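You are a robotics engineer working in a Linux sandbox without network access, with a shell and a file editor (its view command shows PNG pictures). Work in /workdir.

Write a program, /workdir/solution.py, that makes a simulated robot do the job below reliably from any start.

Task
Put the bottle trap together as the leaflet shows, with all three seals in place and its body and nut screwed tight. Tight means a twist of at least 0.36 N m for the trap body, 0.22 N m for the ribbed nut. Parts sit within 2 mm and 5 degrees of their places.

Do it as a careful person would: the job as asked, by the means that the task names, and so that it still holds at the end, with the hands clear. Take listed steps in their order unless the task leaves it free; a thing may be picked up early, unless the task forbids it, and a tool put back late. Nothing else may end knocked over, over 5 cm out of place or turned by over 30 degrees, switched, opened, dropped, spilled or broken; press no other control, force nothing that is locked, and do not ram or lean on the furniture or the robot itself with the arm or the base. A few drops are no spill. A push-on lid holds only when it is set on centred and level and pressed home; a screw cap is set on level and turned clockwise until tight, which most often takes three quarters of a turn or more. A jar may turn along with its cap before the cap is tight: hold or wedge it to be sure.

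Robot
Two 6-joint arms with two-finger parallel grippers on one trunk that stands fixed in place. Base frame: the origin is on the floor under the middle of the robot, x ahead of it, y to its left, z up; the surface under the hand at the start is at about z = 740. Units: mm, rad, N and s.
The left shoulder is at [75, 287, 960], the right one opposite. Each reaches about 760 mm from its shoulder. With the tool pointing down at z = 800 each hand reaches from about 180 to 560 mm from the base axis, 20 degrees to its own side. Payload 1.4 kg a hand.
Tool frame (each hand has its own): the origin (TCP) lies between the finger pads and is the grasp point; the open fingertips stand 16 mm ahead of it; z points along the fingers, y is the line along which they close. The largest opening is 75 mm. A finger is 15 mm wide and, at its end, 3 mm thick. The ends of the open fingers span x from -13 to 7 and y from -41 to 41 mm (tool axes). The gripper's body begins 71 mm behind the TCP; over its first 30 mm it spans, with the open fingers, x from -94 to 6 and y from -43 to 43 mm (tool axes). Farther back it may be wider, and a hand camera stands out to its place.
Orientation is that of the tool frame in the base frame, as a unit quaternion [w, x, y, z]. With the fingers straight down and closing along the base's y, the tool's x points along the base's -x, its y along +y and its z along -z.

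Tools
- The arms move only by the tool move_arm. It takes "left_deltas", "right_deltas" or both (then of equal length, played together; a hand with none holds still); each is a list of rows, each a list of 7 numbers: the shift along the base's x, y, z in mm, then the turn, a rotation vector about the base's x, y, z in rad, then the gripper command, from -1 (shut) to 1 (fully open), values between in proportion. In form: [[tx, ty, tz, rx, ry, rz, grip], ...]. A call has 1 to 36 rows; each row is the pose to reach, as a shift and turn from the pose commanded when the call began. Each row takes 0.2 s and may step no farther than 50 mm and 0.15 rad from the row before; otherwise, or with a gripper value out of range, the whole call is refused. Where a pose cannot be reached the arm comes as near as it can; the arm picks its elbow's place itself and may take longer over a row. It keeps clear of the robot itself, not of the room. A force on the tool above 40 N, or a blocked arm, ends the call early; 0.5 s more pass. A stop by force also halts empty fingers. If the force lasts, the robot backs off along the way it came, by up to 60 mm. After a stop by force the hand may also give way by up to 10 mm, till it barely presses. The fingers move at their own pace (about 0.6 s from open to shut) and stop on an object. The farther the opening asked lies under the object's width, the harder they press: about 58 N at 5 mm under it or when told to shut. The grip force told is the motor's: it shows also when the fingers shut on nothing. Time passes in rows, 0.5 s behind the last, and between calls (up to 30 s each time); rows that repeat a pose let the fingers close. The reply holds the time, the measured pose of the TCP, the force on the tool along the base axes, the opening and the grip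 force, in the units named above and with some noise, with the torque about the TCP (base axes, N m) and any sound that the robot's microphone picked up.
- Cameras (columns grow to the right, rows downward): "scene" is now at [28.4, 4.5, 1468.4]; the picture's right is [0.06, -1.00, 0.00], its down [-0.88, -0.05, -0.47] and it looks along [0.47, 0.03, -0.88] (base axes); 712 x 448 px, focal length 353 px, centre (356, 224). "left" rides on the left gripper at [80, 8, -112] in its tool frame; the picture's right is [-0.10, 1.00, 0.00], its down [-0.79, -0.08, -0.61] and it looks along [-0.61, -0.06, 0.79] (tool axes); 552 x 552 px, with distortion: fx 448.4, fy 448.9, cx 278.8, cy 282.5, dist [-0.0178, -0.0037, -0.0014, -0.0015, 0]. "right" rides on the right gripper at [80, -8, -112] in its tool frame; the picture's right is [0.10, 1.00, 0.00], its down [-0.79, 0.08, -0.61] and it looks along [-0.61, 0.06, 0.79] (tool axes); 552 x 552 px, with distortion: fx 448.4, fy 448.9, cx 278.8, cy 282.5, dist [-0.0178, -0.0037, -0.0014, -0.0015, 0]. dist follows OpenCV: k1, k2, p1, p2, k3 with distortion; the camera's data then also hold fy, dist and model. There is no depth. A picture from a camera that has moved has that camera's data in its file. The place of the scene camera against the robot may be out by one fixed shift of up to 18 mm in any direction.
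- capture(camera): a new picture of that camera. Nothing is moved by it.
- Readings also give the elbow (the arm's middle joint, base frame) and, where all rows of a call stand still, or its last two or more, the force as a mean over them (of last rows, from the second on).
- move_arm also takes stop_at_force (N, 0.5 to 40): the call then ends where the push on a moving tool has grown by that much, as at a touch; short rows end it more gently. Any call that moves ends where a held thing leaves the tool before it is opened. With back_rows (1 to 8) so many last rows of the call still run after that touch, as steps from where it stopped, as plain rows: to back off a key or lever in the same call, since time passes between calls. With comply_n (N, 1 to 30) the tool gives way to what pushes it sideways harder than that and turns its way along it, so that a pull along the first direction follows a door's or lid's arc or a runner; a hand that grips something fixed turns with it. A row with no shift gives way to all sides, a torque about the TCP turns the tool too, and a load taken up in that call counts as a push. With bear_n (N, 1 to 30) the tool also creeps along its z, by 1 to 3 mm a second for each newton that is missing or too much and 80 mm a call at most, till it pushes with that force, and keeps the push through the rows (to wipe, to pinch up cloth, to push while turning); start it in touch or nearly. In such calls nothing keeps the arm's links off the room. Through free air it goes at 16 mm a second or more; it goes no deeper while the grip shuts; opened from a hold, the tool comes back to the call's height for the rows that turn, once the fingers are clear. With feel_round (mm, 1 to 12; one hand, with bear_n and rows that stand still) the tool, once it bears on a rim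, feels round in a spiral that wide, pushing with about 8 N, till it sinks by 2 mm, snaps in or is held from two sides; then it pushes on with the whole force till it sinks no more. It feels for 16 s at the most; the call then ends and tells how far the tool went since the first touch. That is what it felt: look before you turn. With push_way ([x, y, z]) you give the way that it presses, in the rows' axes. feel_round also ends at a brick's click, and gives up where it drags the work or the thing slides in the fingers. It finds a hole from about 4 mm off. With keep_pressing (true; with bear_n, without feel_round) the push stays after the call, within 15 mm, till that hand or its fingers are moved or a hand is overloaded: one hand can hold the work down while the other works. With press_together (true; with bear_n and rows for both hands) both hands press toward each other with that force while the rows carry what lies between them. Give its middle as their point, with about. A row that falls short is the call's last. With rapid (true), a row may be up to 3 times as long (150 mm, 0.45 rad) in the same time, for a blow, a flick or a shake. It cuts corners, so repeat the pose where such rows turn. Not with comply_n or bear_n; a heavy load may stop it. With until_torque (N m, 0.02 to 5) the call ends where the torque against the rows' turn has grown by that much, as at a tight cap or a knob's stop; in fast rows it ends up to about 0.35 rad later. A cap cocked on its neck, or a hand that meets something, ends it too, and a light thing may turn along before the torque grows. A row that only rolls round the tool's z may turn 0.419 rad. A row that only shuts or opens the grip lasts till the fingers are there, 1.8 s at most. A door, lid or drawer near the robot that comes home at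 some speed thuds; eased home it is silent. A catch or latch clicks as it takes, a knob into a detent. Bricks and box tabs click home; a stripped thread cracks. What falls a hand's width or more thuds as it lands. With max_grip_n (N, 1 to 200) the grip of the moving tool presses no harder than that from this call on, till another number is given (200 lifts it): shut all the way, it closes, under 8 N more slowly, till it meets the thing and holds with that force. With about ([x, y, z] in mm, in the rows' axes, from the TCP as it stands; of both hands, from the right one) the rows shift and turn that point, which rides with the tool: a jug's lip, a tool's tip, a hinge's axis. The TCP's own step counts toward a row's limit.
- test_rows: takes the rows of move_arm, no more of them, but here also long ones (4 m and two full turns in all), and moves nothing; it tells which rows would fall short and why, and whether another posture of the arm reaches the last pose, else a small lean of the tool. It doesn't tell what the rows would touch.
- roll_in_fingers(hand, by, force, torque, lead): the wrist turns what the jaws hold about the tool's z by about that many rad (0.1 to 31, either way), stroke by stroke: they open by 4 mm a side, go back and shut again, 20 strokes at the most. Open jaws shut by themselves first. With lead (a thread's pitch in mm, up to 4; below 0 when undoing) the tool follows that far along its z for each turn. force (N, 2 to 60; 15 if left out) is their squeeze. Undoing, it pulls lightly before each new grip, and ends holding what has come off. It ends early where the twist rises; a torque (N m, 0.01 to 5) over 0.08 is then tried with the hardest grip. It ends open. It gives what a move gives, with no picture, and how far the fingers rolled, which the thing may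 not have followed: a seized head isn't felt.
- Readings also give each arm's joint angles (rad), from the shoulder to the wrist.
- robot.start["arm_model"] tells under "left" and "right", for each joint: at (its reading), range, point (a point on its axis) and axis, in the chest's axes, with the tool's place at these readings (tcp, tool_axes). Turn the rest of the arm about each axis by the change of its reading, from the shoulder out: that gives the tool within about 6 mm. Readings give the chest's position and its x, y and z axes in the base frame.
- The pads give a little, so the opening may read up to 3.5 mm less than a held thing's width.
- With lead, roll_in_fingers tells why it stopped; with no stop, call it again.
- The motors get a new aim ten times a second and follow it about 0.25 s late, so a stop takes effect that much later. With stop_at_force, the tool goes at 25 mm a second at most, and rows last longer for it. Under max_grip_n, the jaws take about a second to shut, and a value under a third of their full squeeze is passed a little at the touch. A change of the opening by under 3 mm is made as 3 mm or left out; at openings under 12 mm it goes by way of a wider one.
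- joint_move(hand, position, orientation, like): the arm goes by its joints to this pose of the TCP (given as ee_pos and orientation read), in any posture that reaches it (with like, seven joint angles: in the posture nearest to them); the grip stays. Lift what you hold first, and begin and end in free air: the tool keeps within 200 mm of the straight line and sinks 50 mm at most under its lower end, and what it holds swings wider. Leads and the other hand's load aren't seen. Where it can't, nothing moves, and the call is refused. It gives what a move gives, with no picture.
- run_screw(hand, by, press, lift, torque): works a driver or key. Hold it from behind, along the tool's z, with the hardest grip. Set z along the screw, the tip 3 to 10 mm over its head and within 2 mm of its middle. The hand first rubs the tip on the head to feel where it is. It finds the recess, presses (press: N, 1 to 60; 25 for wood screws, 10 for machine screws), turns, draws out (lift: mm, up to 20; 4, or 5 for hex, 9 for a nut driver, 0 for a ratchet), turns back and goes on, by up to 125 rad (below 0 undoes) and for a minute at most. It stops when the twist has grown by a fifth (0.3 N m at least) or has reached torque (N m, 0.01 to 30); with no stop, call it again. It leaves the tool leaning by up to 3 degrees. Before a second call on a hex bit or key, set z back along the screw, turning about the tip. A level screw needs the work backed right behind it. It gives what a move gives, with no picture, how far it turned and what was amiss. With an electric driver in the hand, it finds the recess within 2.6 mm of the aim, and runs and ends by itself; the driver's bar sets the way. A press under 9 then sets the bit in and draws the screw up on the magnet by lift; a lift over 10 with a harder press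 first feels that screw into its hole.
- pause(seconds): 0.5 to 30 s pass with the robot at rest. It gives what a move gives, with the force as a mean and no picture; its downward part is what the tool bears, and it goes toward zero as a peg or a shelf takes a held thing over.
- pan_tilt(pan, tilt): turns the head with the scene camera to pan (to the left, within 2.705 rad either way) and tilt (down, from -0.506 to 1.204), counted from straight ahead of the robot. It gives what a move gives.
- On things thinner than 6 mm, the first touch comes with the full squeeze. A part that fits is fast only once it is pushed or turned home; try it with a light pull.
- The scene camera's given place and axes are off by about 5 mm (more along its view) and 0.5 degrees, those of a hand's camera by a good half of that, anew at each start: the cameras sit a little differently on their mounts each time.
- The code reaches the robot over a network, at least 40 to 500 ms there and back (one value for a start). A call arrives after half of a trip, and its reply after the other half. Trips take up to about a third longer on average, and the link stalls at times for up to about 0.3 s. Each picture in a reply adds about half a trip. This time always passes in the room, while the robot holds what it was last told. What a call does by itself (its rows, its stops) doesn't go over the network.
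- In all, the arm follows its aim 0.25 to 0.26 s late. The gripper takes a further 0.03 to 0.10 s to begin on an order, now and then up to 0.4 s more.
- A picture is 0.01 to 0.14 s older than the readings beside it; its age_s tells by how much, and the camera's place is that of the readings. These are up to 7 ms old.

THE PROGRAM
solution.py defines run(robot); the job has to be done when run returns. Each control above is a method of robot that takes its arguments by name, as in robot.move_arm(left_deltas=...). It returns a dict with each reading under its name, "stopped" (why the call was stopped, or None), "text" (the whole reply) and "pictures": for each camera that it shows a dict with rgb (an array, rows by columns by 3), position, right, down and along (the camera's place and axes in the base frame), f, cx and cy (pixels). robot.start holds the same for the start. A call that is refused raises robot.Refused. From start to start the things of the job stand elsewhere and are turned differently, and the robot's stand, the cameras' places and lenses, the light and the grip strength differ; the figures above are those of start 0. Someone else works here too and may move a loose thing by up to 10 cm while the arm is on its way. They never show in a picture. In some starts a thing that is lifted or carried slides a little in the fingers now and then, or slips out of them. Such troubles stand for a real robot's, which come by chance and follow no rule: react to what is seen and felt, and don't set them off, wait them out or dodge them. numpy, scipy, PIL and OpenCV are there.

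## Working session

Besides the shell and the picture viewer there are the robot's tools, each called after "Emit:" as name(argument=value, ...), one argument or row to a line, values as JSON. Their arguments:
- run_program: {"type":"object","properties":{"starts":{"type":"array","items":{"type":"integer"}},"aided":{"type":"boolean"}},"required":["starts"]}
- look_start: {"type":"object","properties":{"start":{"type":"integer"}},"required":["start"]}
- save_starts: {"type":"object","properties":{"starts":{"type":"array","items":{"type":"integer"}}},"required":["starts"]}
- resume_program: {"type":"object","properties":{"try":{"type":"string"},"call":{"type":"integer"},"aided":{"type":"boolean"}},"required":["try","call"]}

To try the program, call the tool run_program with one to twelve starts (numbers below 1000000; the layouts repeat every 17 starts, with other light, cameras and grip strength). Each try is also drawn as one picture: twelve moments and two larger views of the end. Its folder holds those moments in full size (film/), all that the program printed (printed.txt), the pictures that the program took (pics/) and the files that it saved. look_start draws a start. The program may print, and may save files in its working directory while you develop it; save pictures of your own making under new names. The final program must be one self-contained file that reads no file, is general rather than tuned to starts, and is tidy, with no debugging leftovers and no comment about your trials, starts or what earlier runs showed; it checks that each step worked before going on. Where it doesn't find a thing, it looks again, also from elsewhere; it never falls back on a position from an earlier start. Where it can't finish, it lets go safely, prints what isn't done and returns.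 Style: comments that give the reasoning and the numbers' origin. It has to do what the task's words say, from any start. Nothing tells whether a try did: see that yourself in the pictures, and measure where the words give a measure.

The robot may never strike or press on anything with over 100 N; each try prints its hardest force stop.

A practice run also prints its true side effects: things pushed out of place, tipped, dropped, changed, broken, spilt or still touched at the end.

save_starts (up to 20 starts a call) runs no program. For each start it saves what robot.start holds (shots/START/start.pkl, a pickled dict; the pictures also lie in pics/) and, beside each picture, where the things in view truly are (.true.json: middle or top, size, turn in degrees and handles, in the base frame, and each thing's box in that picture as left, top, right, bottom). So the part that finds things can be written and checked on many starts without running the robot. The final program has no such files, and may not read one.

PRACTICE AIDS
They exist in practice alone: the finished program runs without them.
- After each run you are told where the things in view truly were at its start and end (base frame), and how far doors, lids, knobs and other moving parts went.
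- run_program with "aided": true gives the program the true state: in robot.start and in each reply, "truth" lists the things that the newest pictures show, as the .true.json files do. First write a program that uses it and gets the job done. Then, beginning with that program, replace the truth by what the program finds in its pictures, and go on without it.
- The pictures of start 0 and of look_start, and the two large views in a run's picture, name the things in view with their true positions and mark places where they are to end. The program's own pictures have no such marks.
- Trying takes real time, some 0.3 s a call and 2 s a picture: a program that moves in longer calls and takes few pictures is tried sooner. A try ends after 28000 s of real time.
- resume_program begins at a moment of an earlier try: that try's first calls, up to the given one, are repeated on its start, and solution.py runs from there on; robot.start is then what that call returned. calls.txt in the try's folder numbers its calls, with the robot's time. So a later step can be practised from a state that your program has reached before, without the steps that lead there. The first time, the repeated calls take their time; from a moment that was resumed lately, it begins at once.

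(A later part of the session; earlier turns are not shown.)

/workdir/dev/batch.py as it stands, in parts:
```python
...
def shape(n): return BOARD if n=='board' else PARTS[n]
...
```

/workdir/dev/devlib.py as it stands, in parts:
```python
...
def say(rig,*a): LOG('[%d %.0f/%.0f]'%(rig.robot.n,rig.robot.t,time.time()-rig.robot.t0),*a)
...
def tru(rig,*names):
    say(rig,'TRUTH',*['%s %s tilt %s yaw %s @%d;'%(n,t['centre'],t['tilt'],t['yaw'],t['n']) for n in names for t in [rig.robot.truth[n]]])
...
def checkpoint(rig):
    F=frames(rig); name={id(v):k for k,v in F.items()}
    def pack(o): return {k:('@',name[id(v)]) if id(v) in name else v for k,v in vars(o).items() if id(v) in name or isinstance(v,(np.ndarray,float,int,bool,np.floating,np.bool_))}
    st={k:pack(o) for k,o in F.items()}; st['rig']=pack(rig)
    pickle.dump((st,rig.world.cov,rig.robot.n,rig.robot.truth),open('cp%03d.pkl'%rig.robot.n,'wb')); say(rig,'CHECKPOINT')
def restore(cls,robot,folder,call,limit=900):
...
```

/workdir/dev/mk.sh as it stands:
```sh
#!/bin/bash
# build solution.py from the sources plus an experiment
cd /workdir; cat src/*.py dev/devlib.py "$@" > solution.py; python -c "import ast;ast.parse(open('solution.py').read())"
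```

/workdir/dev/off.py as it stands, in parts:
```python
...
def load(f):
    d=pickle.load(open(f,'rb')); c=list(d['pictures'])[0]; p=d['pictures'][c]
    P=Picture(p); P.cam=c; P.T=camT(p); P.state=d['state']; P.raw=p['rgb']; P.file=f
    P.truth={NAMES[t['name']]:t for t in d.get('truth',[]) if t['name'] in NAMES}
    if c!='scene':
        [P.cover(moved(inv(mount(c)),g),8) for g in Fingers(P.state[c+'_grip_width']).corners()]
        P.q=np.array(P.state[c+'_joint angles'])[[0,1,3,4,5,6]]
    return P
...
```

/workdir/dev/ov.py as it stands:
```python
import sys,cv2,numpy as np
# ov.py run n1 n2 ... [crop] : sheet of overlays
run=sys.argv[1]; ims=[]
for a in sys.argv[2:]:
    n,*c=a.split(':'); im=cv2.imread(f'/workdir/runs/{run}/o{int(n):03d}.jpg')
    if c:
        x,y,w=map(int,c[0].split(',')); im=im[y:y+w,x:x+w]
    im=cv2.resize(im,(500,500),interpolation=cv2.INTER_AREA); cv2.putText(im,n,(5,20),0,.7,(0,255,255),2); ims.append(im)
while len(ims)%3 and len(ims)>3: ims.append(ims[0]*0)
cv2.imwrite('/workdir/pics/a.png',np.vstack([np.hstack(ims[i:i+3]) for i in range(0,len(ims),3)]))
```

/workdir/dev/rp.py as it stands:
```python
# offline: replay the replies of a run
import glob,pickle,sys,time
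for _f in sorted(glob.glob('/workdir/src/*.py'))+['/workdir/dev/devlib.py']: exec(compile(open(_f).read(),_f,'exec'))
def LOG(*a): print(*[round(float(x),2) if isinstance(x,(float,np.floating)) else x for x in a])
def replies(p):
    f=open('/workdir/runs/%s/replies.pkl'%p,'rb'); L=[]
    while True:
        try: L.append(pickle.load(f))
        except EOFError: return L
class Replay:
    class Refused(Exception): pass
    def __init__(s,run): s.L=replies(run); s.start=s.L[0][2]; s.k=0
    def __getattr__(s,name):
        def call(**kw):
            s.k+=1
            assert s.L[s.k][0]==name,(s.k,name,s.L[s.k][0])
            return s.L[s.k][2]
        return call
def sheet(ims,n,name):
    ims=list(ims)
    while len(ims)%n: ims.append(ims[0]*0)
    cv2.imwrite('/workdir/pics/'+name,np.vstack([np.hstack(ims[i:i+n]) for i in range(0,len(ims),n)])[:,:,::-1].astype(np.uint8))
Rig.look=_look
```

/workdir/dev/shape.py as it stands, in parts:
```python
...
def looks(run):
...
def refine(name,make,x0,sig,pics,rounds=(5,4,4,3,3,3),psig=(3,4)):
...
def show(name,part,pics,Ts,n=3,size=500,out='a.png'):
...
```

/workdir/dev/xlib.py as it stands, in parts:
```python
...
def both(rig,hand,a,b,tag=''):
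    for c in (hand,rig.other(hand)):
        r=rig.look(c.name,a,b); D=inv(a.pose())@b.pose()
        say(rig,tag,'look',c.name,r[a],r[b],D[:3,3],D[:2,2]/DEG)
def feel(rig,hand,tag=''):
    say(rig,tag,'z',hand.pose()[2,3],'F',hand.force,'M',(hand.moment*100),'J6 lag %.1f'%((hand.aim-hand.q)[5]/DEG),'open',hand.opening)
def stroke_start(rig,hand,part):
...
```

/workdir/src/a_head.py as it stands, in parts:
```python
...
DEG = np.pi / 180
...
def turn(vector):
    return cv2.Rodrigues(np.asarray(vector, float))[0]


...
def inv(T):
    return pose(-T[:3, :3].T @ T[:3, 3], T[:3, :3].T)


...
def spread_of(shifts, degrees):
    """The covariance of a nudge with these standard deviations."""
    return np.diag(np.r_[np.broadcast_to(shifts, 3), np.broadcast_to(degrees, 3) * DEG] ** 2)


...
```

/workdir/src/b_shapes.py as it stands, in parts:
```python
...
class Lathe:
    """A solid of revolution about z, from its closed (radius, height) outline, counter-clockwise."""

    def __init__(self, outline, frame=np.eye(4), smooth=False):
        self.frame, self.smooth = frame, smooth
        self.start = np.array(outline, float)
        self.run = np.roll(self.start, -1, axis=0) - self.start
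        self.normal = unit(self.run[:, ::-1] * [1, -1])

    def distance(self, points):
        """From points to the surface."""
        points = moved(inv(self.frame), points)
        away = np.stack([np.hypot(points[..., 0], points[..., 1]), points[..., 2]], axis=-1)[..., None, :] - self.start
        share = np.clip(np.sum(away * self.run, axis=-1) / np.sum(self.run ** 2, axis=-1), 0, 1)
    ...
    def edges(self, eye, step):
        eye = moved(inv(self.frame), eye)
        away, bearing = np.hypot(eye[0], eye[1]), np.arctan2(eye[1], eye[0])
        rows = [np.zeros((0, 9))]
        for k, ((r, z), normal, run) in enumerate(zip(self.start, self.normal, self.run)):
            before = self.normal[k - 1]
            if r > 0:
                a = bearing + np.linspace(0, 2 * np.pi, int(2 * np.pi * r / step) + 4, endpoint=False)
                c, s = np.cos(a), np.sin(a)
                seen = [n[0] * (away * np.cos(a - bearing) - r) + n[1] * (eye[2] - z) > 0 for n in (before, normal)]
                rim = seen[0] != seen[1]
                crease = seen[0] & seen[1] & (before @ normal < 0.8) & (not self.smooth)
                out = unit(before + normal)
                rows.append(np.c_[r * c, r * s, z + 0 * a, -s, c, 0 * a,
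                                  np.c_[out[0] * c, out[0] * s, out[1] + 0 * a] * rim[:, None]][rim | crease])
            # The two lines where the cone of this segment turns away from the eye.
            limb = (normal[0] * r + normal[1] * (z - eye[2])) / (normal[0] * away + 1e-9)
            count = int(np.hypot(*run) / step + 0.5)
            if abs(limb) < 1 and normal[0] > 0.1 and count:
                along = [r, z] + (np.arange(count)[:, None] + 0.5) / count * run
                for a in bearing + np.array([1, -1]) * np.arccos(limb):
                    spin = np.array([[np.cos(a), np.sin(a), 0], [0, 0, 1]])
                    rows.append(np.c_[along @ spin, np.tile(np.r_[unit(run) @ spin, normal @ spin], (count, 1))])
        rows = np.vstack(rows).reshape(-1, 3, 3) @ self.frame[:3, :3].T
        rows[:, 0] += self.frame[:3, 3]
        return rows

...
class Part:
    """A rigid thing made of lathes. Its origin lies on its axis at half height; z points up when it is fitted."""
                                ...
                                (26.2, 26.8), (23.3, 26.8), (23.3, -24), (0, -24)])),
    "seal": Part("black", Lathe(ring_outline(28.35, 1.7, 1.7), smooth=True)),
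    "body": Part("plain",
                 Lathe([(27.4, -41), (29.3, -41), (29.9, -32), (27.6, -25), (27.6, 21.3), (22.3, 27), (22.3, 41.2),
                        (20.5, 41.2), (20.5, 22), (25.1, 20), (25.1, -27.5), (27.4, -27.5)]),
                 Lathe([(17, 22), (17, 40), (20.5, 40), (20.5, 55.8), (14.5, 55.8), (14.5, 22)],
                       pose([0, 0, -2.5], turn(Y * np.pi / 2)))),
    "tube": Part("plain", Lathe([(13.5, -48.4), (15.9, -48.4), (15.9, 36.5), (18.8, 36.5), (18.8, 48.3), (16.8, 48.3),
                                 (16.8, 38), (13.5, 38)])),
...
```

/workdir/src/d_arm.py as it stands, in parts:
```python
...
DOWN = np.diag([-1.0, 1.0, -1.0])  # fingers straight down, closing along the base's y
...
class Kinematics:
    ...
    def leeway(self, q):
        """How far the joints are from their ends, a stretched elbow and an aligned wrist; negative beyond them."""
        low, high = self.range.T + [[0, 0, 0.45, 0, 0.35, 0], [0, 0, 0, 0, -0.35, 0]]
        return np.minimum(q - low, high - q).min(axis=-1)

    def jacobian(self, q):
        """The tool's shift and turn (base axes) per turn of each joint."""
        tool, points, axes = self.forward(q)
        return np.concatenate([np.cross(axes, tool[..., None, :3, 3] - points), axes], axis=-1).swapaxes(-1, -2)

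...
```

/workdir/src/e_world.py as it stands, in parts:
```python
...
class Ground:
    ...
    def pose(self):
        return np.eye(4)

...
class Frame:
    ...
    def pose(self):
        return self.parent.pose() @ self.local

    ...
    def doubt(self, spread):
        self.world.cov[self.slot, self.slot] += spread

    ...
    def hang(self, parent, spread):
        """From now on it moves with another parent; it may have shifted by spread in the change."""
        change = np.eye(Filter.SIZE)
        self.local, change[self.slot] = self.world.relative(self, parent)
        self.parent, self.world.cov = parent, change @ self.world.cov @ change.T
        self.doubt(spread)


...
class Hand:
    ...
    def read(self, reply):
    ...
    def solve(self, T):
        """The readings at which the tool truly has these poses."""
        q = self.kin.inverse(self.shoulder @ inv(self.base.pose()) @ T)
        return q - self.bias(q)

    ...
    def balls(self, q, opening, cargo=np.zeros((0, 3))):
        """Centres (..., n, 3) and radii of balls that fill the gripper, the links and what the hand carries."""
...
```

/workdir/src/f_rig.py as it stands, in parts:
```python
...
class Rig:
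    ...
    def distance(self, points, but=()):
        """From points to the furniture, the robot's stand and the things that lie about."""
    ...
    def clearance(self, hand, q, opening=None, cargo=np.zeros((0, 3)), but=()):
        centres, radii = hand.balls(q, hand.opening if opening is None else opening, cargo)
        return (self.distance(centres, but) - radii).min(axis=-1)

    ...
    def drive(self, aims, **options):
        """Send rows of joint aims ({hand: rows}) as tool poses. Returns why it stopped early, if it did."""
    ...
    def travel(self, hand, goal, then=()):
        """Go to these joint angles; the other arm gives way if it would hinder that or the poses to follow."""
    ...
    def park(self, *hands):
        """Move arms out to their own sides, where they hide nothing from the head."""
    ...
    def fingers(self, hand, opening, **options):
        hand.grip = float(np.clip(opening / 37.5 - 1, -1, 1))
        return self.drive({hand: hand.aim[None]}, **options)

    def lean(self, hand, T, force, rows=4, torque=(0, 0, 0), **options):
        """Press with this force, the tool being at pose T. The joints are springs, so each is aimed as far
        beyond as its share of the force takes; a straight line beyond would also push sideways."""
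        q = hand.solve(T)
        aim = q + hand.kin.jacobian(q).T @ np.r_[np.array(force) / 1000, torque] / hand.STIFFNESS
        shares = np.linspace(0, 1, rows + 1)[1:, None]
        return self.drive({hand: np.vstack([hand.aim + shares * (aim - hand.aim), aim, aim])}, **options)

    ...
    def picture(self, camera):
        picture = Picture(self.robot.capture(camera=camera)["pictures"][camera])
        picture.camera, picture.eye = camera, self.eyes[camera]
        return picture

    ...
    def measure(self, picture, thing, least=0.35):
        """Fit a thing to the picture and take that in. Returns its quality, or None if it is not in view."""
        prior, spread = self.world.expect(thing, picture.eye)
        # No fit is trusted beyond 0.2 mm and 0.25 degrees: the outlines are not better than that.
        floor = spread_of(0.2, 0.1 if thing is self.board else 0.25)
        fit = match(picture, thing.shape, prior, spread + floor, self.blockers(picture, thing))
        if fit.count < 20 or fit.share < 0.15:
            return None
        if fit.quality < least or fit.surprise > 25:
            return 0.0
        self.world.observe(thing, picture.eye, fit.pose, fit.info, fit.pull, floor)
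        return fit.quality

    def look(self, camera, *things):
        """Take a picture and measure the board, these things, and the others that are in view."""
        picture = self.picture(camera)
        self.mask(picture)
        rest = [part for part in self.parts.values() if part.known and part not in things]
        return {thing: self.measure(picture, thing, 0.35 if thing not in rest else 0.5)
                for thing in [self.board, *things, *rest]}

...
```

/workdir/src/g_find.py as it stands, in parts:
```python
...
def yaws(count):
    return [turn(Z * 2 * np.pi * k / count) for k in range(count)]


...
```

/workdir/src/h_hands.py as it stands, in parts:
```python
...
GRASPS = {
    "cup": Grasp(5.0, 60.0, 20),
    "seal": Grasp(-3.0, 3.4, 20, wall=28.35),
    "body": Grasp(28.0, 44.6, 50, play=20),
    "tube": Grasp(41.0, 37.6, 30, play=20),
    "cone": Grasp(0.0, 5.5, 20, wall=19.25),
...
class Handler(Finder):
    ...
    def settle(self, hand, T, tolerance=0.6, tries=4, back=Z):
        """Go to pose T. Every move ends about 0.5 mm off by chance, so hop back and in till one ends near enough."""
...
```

View /workdir/pics/a.png

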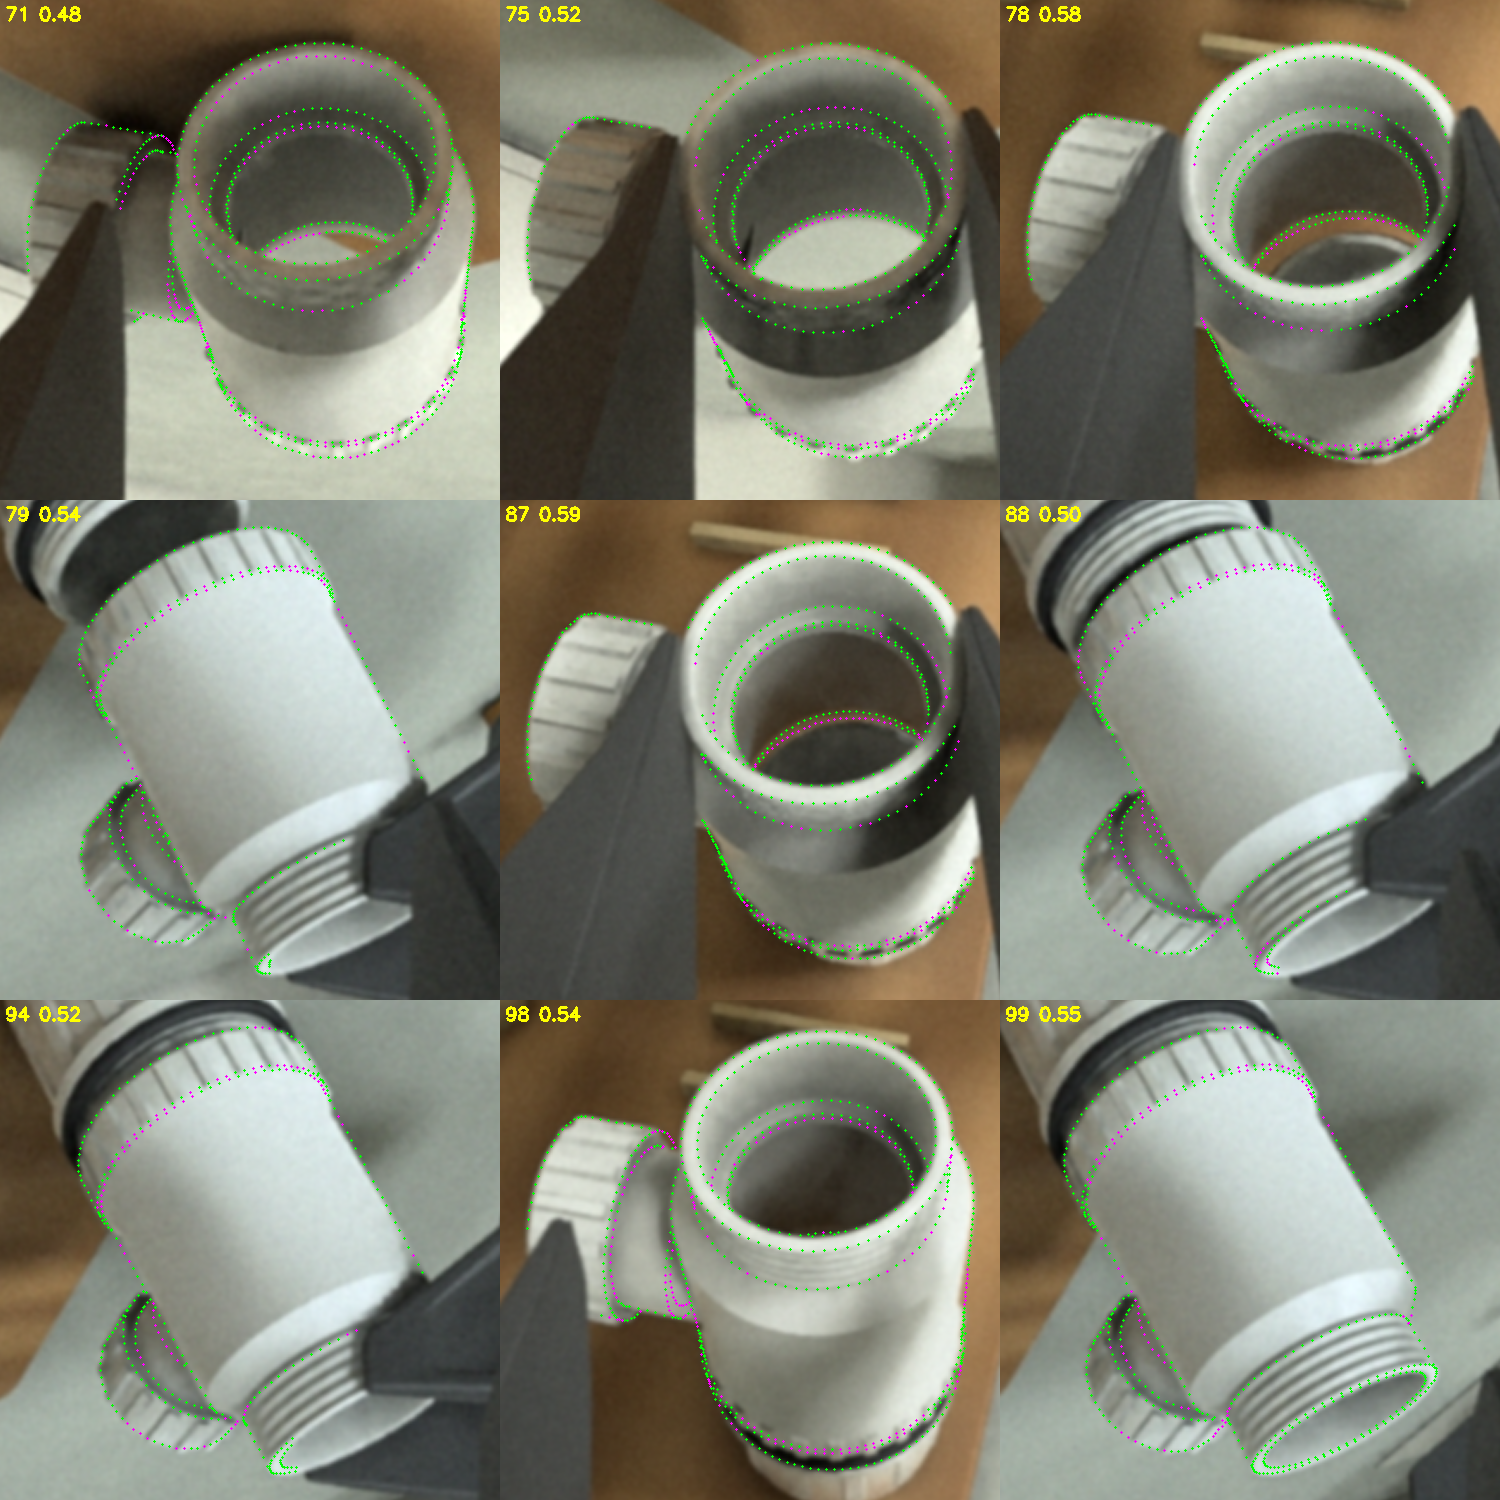

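```bash
cd /workdir; python - <<'E'
s=open('src/b_shapes.py').read()
s=s.replace('''    """A solid of revolution about z, from its closed (radius, height) outline, counter-clockwise."""

    def __init__(self, outline, frame=np.eye(4), smooth=False):
        self.frame, self.smooth = frame, smooth
''','''    """A solid of revolution about z, from its closed (radius, height) outline, counter-clockwise. The corners
    listed in dull show no edge in a picture."""

    def __init__(self, outline, frame=np.eye(4), dull=()):
        self.frame, self.dull = frame, dull
''')
s=s.replace("            if r > 0:\n","            if r > 0 and k not in self.dull:\n")
s=s.replace("(before @ normal < 0.8) & (not self.smooth)","(before @ normal < 0.85)")
s=s.replace(", smooth=True","")
open('src/b_shapes.py','w').write(s)
E
cat > dev/t22.py <<'E'
exec(open('/workdir/dev/shape.py').read())
def make(rn,ri,zl,rl,zs1,zs2,rb,rr,zr,rin,ro,ro2,o1,o2,rb2,zo,zb,zin):
    return Part("plain",Lathe([(27.4,zb),(rr,zb),(rr,zr),(rb2,zr+4),(rb,zs2),(rn,zs1),(rn,41.2),(ri,41.2),(ri,zl),(rl,zl),(rl,zl-2.5),(rin,20),(rin,zin),(27.4,zin)],dull=(9,)),
        Lathe([(ro,22),(ro,o1),(ro2,o1),(ro2,o2),(14.5,o2),(14.5,22)],pose([0,0,-2.5],turn(Y*np.pi/2)),dull=(0,5)))
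x0=dict(rn=22.4,ri=19.7,zl=25.6,rl=16.6,zs1=27.5,zs2=21.8,rb=27.6,rr=29.7,zr=-32,rin=25,ro=17,ro2=20.3,o1=39.6,o2=56,rb2=28,zo=0,zb=-41,zin=-30)
pics=[P for P in looks('016_start13') if P.n in(69,71,75,78,79,82,87,88,93,94,98,99)]
part,Ts=refine('body',make,x0,{'zb':.2,'rn':.1},pics,rounds=(6,5,5,4,4,4,3,3,3))
k=[1,2,3,4,6,7,9,10,11]
show('body',part,[pics[i] for i in k],[Ts[i] for i in k])
E
python dev/t22.py
```

```text
q [0.53 0.53 0.52 0.59 0.62 0.63 0.61 0.61 0.62 0.61 0.6  0.62]
q [0.54 0.54 0.55 0.61 0.61 0.64 0.6  0.61 0.61 0.6  0.61 0.58]
q [0.54 0.54 0.58 0.62 0.6  0.61 0.61 0.61 0.59 0.6  0.61 0.59]
q [0.54 0.53 0.6  0.64 0.64 0.65 0.63 0.64 0.62 0.63 0.61 0.63]
q [0.54 0.54 0.62 0.65 0.66 0.67 0.64 0.67 0.65 0.65 0.61 0.64]
q [0.54 0.55 0.63 0.65 0.66 0.67 0.65 0.67 0.65 0.66 0.61 0.64]
q [0.54 0.55 0.63 0.66 0.66 0.67 0.65 0.67 0.66 0.66 0.61 0.64]
q [0.55 0.56 0.64 0.67 0.67 0.67 0.67 0.68 0.66 0.67 0.61 0.65]
q [0.55 0.56 0.64 0.67 0.67 0.68 0.68 0.68 0.66 0.68 0.61 0.65]
rn=22.04(0.04) ri=19.36(0.04) zl=25.02(0.08) rl=16.00(0.05) zs1=29.31(0.07) zs2=21.54(0.07) rb=27.24(0.05) rr=29.87(0.07) zr=-31.36(0.33) rin=24.61(0.35) ro=16.99(0.06) ro2=20.00(0.05) o1=38.86(0.07) o2=55.17(0.08) rb2=28.40(0.07) zo=0.00(1.50) zb=-40.17(0.12) zin=-33.30(0.84)
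016_start13 69 left dist 202 along view -2.6 [-0.24  1.55  2.12  0.28 -0.31 -0.92]
016_start13 71 left dist 192 along view -2.4 [-0.27  1.35  1.96  0.38 -0.2  -0.94]
016_start13 75 left dist 179 along view -2.4 [-0.38  0.96  2.12  0.14 -0.02 -0.6 ]
016_start13 78 left dist 179 along view -2.9 [-0.24  1.28  2.64  0.44 -0.48 -0.86]
016_start13 79 right dist 240 along view 1.7 [ 0.84  2.12  0.68  1.54  0.13 -1.62]
016_start13 82 right dist 242 along view 1.6 [ 0.67  1.85  0.27  1.31 -0.11 -1.81]
016_start13 87 left dist 179 along view -2.8 [-0.16  1.21  2.59  0.42 -0.56 -0.81]
016_start13 88 right dist 244 along view 1.5 [ 0.54  1.97  0.37  1.25 -0.12 -1.62]
016_start13 93 left dist 178 along view -2.7 [-0.54  0.82  2.52 -1.23 -0.43  0.32]
016_start13 94 right dist 246 along view 0.9 [ 1.08  0.1  -0.34 -1.68 -0.64  1.09]
016_start13 98 left dist 205 along view -2.7 [-0.42  0.93  2.51 -1.49 -0.54  0.76]
016_start13 99 right dist 244 along view 0.2 [ 1.19 -1.34 -0.63 -1.97 -0.85  1.62]
```

View /workdir/pics/a.png

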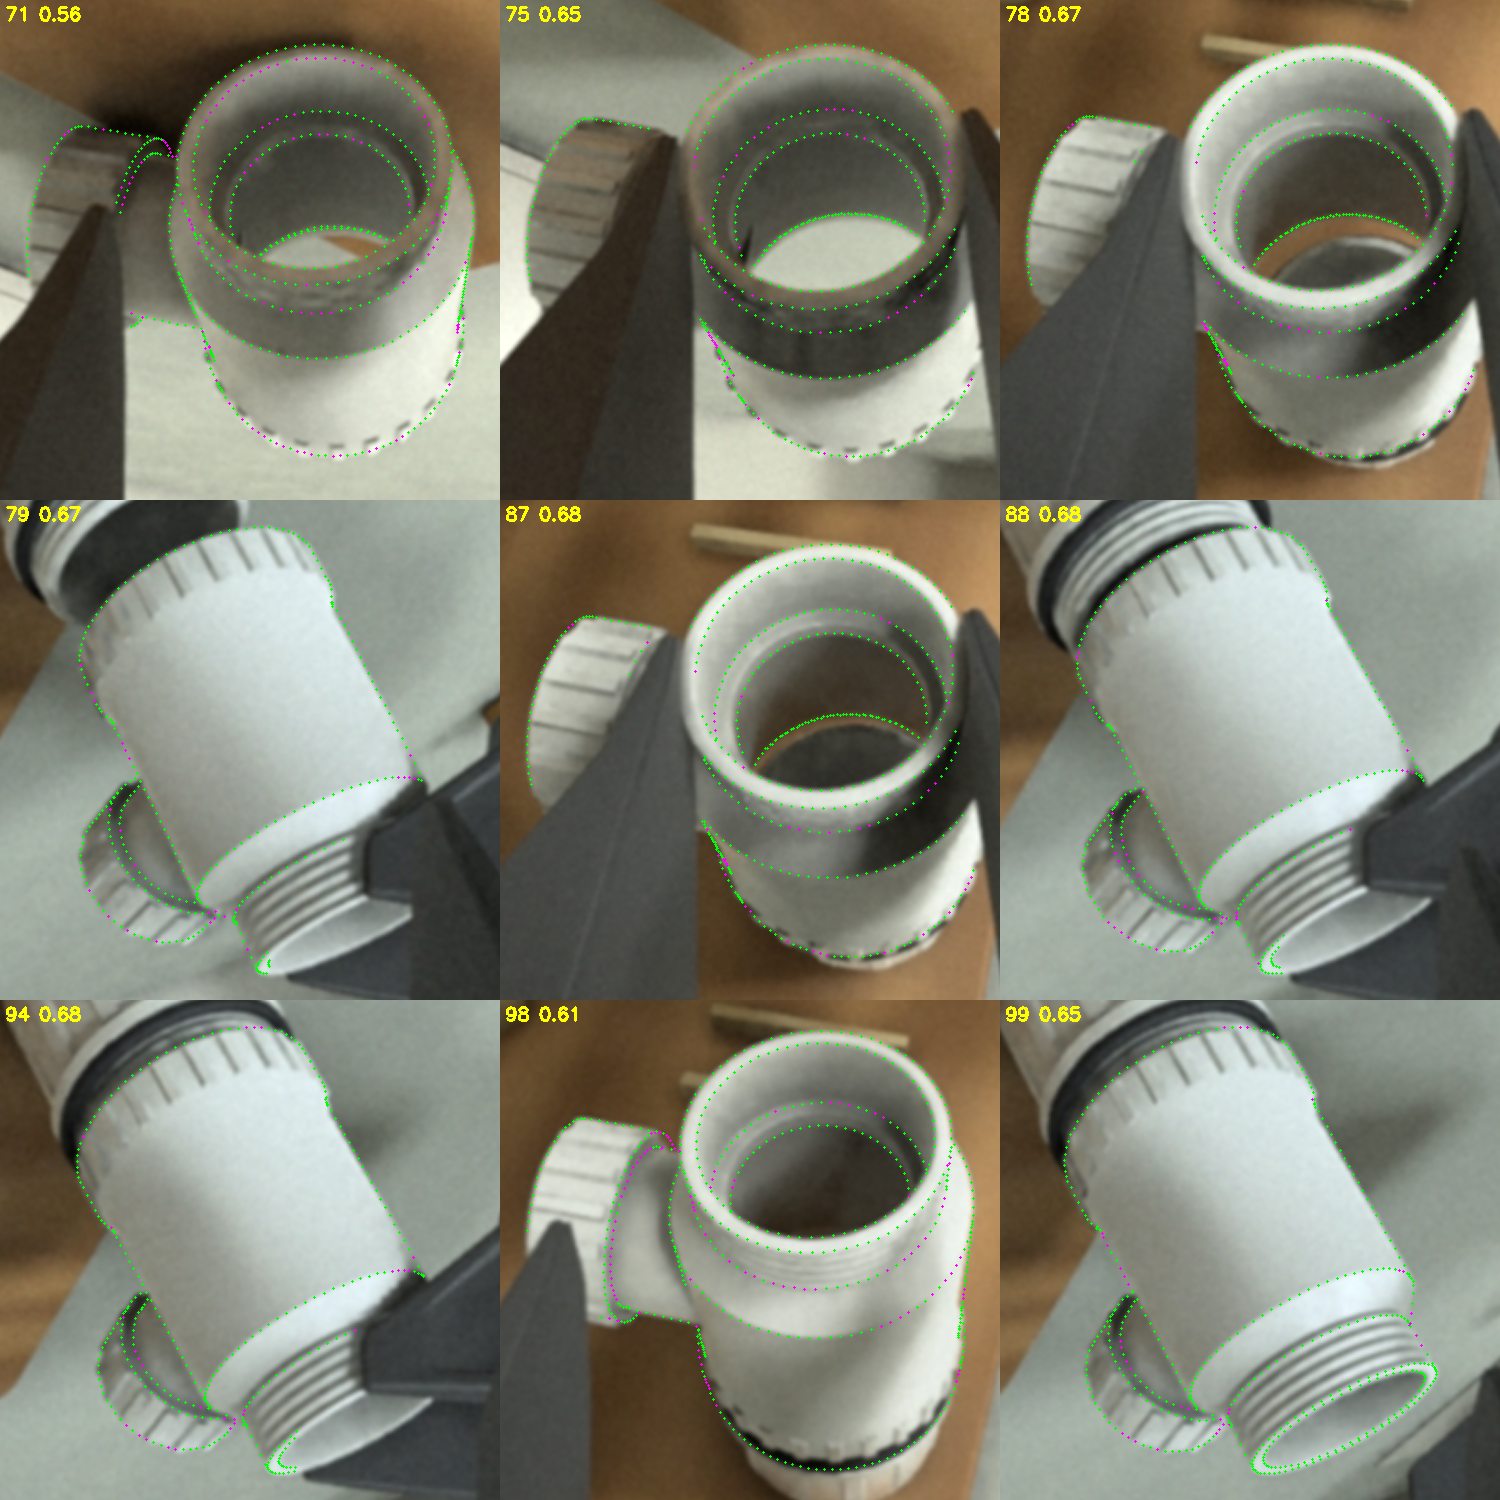

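```bash
cd /workdir; python - <<'E'
s=open('src/b_shapes.py').read()
a=s.index('    "body": Part("plain",'); b=s.index('    "tube": Part(')
s=s[:a]+'''    "body": Part("plain",
                 Lathe([(27.4, -41), (30, -41), (30, -32), (28.6, -28), (27.45, 21.2), (22.2, 29), (22.2, 41), (19.5, 41),
                        (19.5, 24.7), (16.15, 24.7), (16.15, 22.2), (24.8, 20), (24.8, -34), (27.4, -34)], dull=[9]),
                 Lathe([(17.1, 22), (17.1, 39.2), (20.15, 39.2), (20.15, 55.6), (14.5, 55.6), (14.5, 22)],
                       pose([0, 0, -3], turn(Y * np.pi / 2)), dull=[0, 5])),
'''+s[b:]
open('src/b_shapes.py','w').write(s)
s=open('src/f_rig.py').read()
s=s.replace('''        # No fit is trusted beyond 0.2 mm and 0.25 degrees: the outlines are not better than that.
        floor = spread_of(0.2, 0.1 if thing is self.board else 0.25)
''','''        # The outlines are good to 0.2 mm; on a part that is half a degree, and half a percent of its distance.
        floor = spread_of(0.2, 0.1 if thing is self.board else 0.5)
        if thing is not self.board:
            floor[:3, :3] += np.outer(*[0.005 * inv(prior)[:3, 3]] * 2)
''')
open('src/f_rig.py','w').write(s)
E
cat > dev/x5.py <<'E'
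def run(robot):
    rig=restore(Handler,robot,'016_start13',99,200)
    try:
        P=rig.parts; cup,seal,body=P['cup'],P['seal'],P['body']; L,R=rig.hands; hand=L
        body.doubt(spread_of(2,3))
        both(rig,L,cup,body)
        G,span=stroke_start(rig,hand,body)
        rig.park(R)
        grasp=GRASPS['body']; T=body.pose()@G
        hand.grip=grasp.opening/37.5-1
        rig.travel(hand,hand.solve(T@pose(-35*Z)),[T])
        rig.look(hand.name,cup,body)
        rig.settle(hand,body.pose()@G,.8)
        rig.fingers(hand,0,max_grip_n=200); feel(rig,hand,'gripped')
        checkpoint(rig)
        axis=cup.pose(); T0=hand.pose()
        body.hang(hand,spread_of(.5,1))
        rig.lean(hand,T0,-Z*8); feel(rig,hand,'lean 8')
        rig.look(hand.name,cup,body); tru(rig,'cup','body')
        a=0
        while a<span-.3:
            a+=.5
            Ts=np.array([axis@pose(rotation=turn(-Z*b))@inv(axis)@T0 for b in np.linspace(a-.5,a,6)[1:]])
            q=hand.solve(Ts); aim=q+hand.trim+hand.kin.jacobian(q).swapaxes(1,2)@np.r_[-Z*8/1000,0,0,0]/hand.STIFFNESS
            st=rig.drive({hand:np.vstack([aim,aim[-1:],aim[-1:]])}); feel(rig,hand,'a %.0f %s'%(a/DEG,st))
            cup.doubt(spread_of((1,1,0),0)); body.doubt(spread_of(.5,2))
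            rig.look(hand.name,cup,body); tru(rig,'cup','body'); say(rig,'off axis',(inv(axis)@body.pose())[:3,3])
            if st: break
        checkpoint(rig)
    except Exception:
        print(traceback.format_exc()[-900:])
E
dev/mk.sh dev/xlib.py dev/x5.py
```

```text
(no output)
```

Emit:
resume_program(
  try="016_start13",
  call=99,
  aided=true,
)

```text
start 13: the program ran to its end; ended at 199 s after 25 calls; force stops 0; side effects: trap body is still touched; picture: runs/017_start13/film.png
truly, at the start (base frame, mm): trap cup middle [397.0, 102.0, 777.0], turned -68.0 degrees; cup seal middle [403.0, 213.0, 761.0], turned -92.0 degrees; dip tube middle [543.0, 111.0, 798.0], turned 164.0 degrees; cone washer middle [396.0, -7.0, 763.0], turned -92.0 degrees; inlet pipe middle [576.0, -29.0, 791.0], turned 153.0 degrees; flat washer middle [393.0, -97.0, 761.0], turned -92.0 degrees; trap body middle [564.0, 287.0, 776.0], turned -40.0 degrees; ribbed nut middle [496.0, 45.0, 759.0], turned 168.0 degrees; trap parts board middle [450.0, 96.0, 752.0], turned -92.0 degrees
truly, at the end (base frame, mm): trap cup middle [363.0, 322.0, 777.0], turned -148.0 degrees; cup seal middle [362.0, 322.0, 794.0], turned -28.0 degrees; dip tube middle [543.0, 111.0, 798.0], turned 164.0 degrees; cone washer middle [396.0, -7.0, 763.0], turned -92.0 degrees; inlet pipe middle [576.0, -29.0, 791.0], turned 153.0 degrees; flat washer middle [393.0, -97.0, 761.0], turned -92.0 degrees; trap body middle [354.0, 332.0, 841.0], turned 131.0 degrees; ribbed nut middle [496.0, 45.0, 759.0], turned 168.0 degrees; trap parts board middle [450.0, 96.0, 752.0], turned -92.0 degrees
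```

```bash
cd /workdir; cat runs/017_start13/log.txt; python dev/ov.py 017_start13 104 108 112 116 120 124
```

```text
[100 158/2]  look left 0.88 0.64 [-1.   0.7 66. ] [-0.7  0.5]
[101 158/5]  look right 0.74 0.64 [-0.4  0.6 65.2] [-0.4  0.4]
[101 158/5] stroke (16, 8) [ 10.   10.   10.   10.   10.   10.   10.   10.   10.   -1.2 -12.8 -24.8 -37.  -37.3 -25.2 -13.3  -1.9   9.1  10.   10.   10.   10.   10.   10. ]
[105 170/22] settle [0.1 0.  0.6]
[106 172/27] gripped z 886.5 F [ 0.4 -0.1  1. ] M [-1.  7.  1.] J6 lag 0.0 open 43.4
[106 172/27] CHECKPOINT
[107 174/35] lean 8 z 885.51 F [-1.  -0.4  7.7] M [-4. 11. -2.] J6 lag -0.1 open 43.4
[108 174/37] TRUTH cup [362.0, 326.0, 777.0] tilt 0 yaw -37.0 @108; body [375.0, 326.0, 843.0] tilt 0 yaw 1.0 @108;
[109 177/48] a 29 None z 885.45 F [-2.2 -0.1  6. ] M [-8. -3.  5.] J6 lag -0.9 open 43.4
[110 177/51] TRUTH cup [360.0, 325.0, 777.0] tilt 0 yaw -59.0 @110; body [372.0, 319.0, 842.0] tilt 0 yaw -28.0 @110;
[110 177/51] off axis [-0.4 -0.6 64.1]
[111 180/61] a 57 None z 885.76 F [-2.9  0.5  6.7] M [-2. -8.  4.] J6 lag -0.6 open 43.4
[112 180/63] TRUTH cup [363.0, 329.0, 777.0] tilt 0 yaw -84.0 @112; body [370.0, 317.0, 842.0] tilt 0 yaw -56.0 @112;
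[112 180/63] off axis [-0.8  0.9 63.9]
[113 183/76] a 86 None z 885.29 F [-0.9  0.1  6.6] M [0. 3. 4.] J6 lag -0.7 open 43.4
[114 183/78] TRUTH cup [362.0, 327.0, 777.0] tilt 0 yaw -109.0 @114; body [363.0, 314.0, 842.0] tilt 0 yaw -84.0 @114;
[114 183/78] off axis [-1.5 -0.1 64.9]
[115 186/89] a 115 None z 885.91 F [-0.3  0.2  6.5] M [-2.  1.  0.] J6 lag -0.6 open 43.4
[116 186/92] TRUTH cup [363.0, 324.0, 777.0] tilt 0 yaw -126.0 @116; body [357.0, 312.0, 842.0] tilt 0 yaw -114.0 @116;
[116 186/92] off axis [ 0.5 -1.  65.5]
[117 189/103] a 143 None z 885.83 F [1.6 0.5 7.7] M [-7.  3.  4.] J6 lag -0.3 open 43.4
[118 189/105] TRUTH cup [363.0, 324.0, 777.0] tilt 0 yaw -127.0 @118; body [352.0, 316.0, 842.0] tilt 0 yaw -142.0 @118;
[118 189/105] off axis [ 0.5 -0.7 65.4]
[119 192/117] a 172 None z 885.75 F [1.3 0.6 8.1] M [-10.  -2.   6.] J6 lag -0.6 open 43.4
[120 192/119] TRUTH cup [363.0, 325.0, 777.0] tilt 0 yaw -129.0 @120; body [350.0, 322.0, 842.0] tilt 0 yaw -171.0 @120;
[120 192/119] off axis [ 0.  -0.1 64.9]
[121 195/130] a 201 None z 885.6 F [3.4 0.1 7.7] M [-3.  7.  5.] J6 lag -0.3 open 43.4
[122 195/133] TRUTH cup [364.0, 323.0, 777.0] tilt 0 yaw -141.0 @122; body [351.0, 327.0, 842.0] tilt 0 yaw 160.0 @122;
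[122 195/133] off axis [ 1.7 -1.1 64.4]
[123 198/145] a 229 None z 885.28 F [ 1.5 -0.4  8.2] M [-7. -1.  8.] J6 lag -0.6 open 43.4
[124 198/147] TRUTH cup [363.0, 322.0, 777.0] tilt 0 yaw -148.0 @124; body [354.0, 332.0, 841.0] tilt 0 yaw 131.0 @124;
[124 198/147] off axis [ 2.1 -1.5 64.8]
[124 198/147] CHECKPOINT
```

View /workdir/pics/a.png

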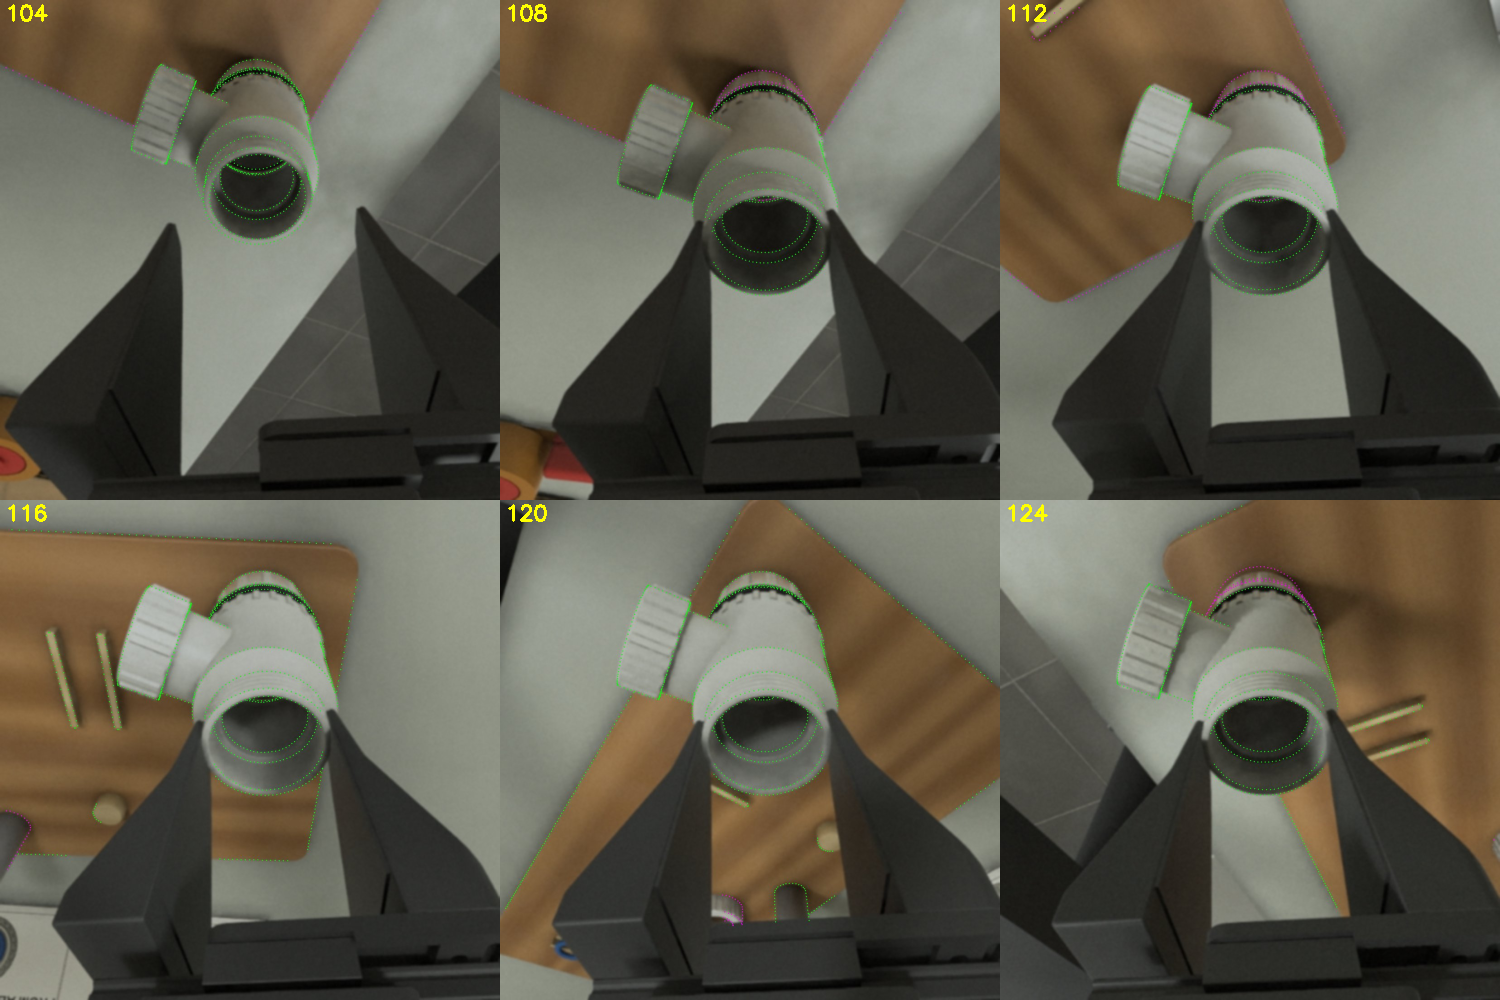

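```bash
cd /workdir; cat > dev/t23.py <<'E'
exec(open('/workdir/dev/rp.py').read())
class St: 
    start=pickle.load(open('/workdir/shots/13/start.pkl','rb'))
rig=Handler(St); A,B=rig.hands
print(A.kin.range/DEG)
res=[]
rolls=np.array([pose(rotation=R) for R in yaws(24)])
t0=time.time()
for x in (300,340,380,420):
 for y in (-80,-40,0,40,80):
  for z in (880,920,960):
   for lean in (20,35,50,65,80):
    for az in (60,90,120,150):
        ax=turn(Z*az*DEG)@turn(Y*lean*DEG); C=pose((x,y,z),ax)
        TA=C@rolls@pose(116*Z,DOWN); qa=A.solve(TA); la=A.kin.leeway(qa)
        if (la>.2).sum()<12: continue
        for tilt in (90,105,120,135,150,180):
            TB=C@rolls@pose(-8*Z,turn(Y*tilt*DEG)@DOWN)@pose(-9*Z)
            if (inv(C)@TB[0])[2,0]<0 : TB=C@rolls@pose(-8*Z,turn(-Y*tilt*DEG)@DOWN)@pose(-9*Z)
            qb=B.solve(TB); lb=np.minimum(B.kin.leeway(qb),B.kin.leeway(B.solve(TB@pose(-50*Z))))
            k=lb.argmax()
            if lb[k]>.15: res.append((min(lb[k],np.sort(la)[-12]),x,y,z,lean,az,tilt,qa[la>.1],qb[k]))
print(len(res),time.time()-t0)
res.sort(key=lambda r:-r[0]); out=[]
for r in res[:1500]:
    ca,ra=A.balls(r[7],65); cb,rb=B.balls(r[8],75)
    g=(np.linalg.norm(ca[:,:,None]-cb,axis=-1)-rb-ra[:,None]).min()
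    low=min((ca[...,2]-ra).min(),(cb[:,2]-rb).min()); cl=min(rig.clearance(A,r[7]).min(),rig.clearance(B,r[8]))
    out.append((r[0],*r[1:7],len(r[7]),g,low,cl,r[8]/DEG))
for tilt in (90,105,120,135,150,180):
    print('tilt',tilt)
    for o in [o for o in out if o[6]==tilt and o[8]>25 and o[9]>860 and o[10]>30][:6]: LOG(*o)
E
python dev/t23.py
```

```text
[[-148.  173.]
 [ -88.  118.]
 [   2.  175.]
 [ -88.   88.]
 [   2.  178.]
 [-118.  118.]]
617 2.499001979827881
tilt 90
0.54 420 -80 920 65 120 90 15 65.31 890.8 77.21 [ 13.2  15.6 114.4  24.5  60.3  86.8]
0.54 420 -80 960 65 120 90 15 65.31 930.8 105.55 [ 13.2  12.4 108.8  33.4  60.3  86.8]
0.51 380 -80 960 65 120 90 16 65.31 930.8 81.63 [ 14.9   4.1 118.5  31.2  61.1  88.6]
0.5 420 -40 920 65 120 90 15 65.31 898.83 77.21 [19.5 28.4 91.1 48.9 63.3 85.6]
0.48 340 -80 960 65 120 90 16 65.31 930.8 42.66 [ 17.1  -4.5 127.2  30.   62.1  90.8]
0.46 380 -80 920 65 120 90 16 65.31 898.83 49.05 [ 15.5  18.4 105.3  46.7  62.6  81.2]
tilt 105
0.45 380 0 960 65 120 105 16 99.05 931.48 82.38 [22.4 24.9 94.9 47.7 49.  88.5]
0.44 380 -80 920 65 120 105 16 99.05 891.48 49.05 [ 10.7  25.8 102.8  49.2  47.5  73. ]
0.44 420 -40 920 65 120 105 15 99.05 891.48 77.21 [15.2 34.5 89.2 50.  47.8 79. ]
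0.44 420 0 920 65 120 105 16 99.05 891.48 77.21 [20.3 35.9 87.1 46.1 48.6 85.9]
0.43 340 -40 960 65 120 105 16 99.05 931.48 59.2 [ 18.7  15.  108.3  47.3  48.3  83.7]
0.41 380 -40 920 65 120 105 15 99.05 891.48 49.05 [ 16.7  26.4 102.1  43.9  48.   81.1]
tilt 120
0.34 420 -80 960 80 120 120 15 99.11 889.29 61.76 [ 8.5 23.7 99.2 42.1 42.4 69.4]
0.29 420 -40 960 80 120 120 16 99.11 889.29 61.76 [14.3 24.  99.3 35.9 44.2 77.5]
0.27 380 -80 960 80 120 120 15 99.11 889.29 31.39 [  9.4  15.5 110.6  37.9  42.7  70.8]
0.23 420 0 960 80 120 120 15 99.11 889.29 61.76 [19.8 25.4 97.9 30.9 46.4 84.6]
0.23 300 40 960 65 120 120 16 99.11 916.24 59.93 [29.7 28.4 98.  54.  35.  89.6]
0.21 380 80 920 65 120 120 16 99.11 864.6 49.05 [29.3 38.6 93.6 26.4 36.  99.6]
tilt 135
0.17 420 0 960 80 120 135 15 98.84 889.29 61.76 [17.6 43.6 73.2 62.8 33.4 72.7]
tilt 150
tilt 180
```

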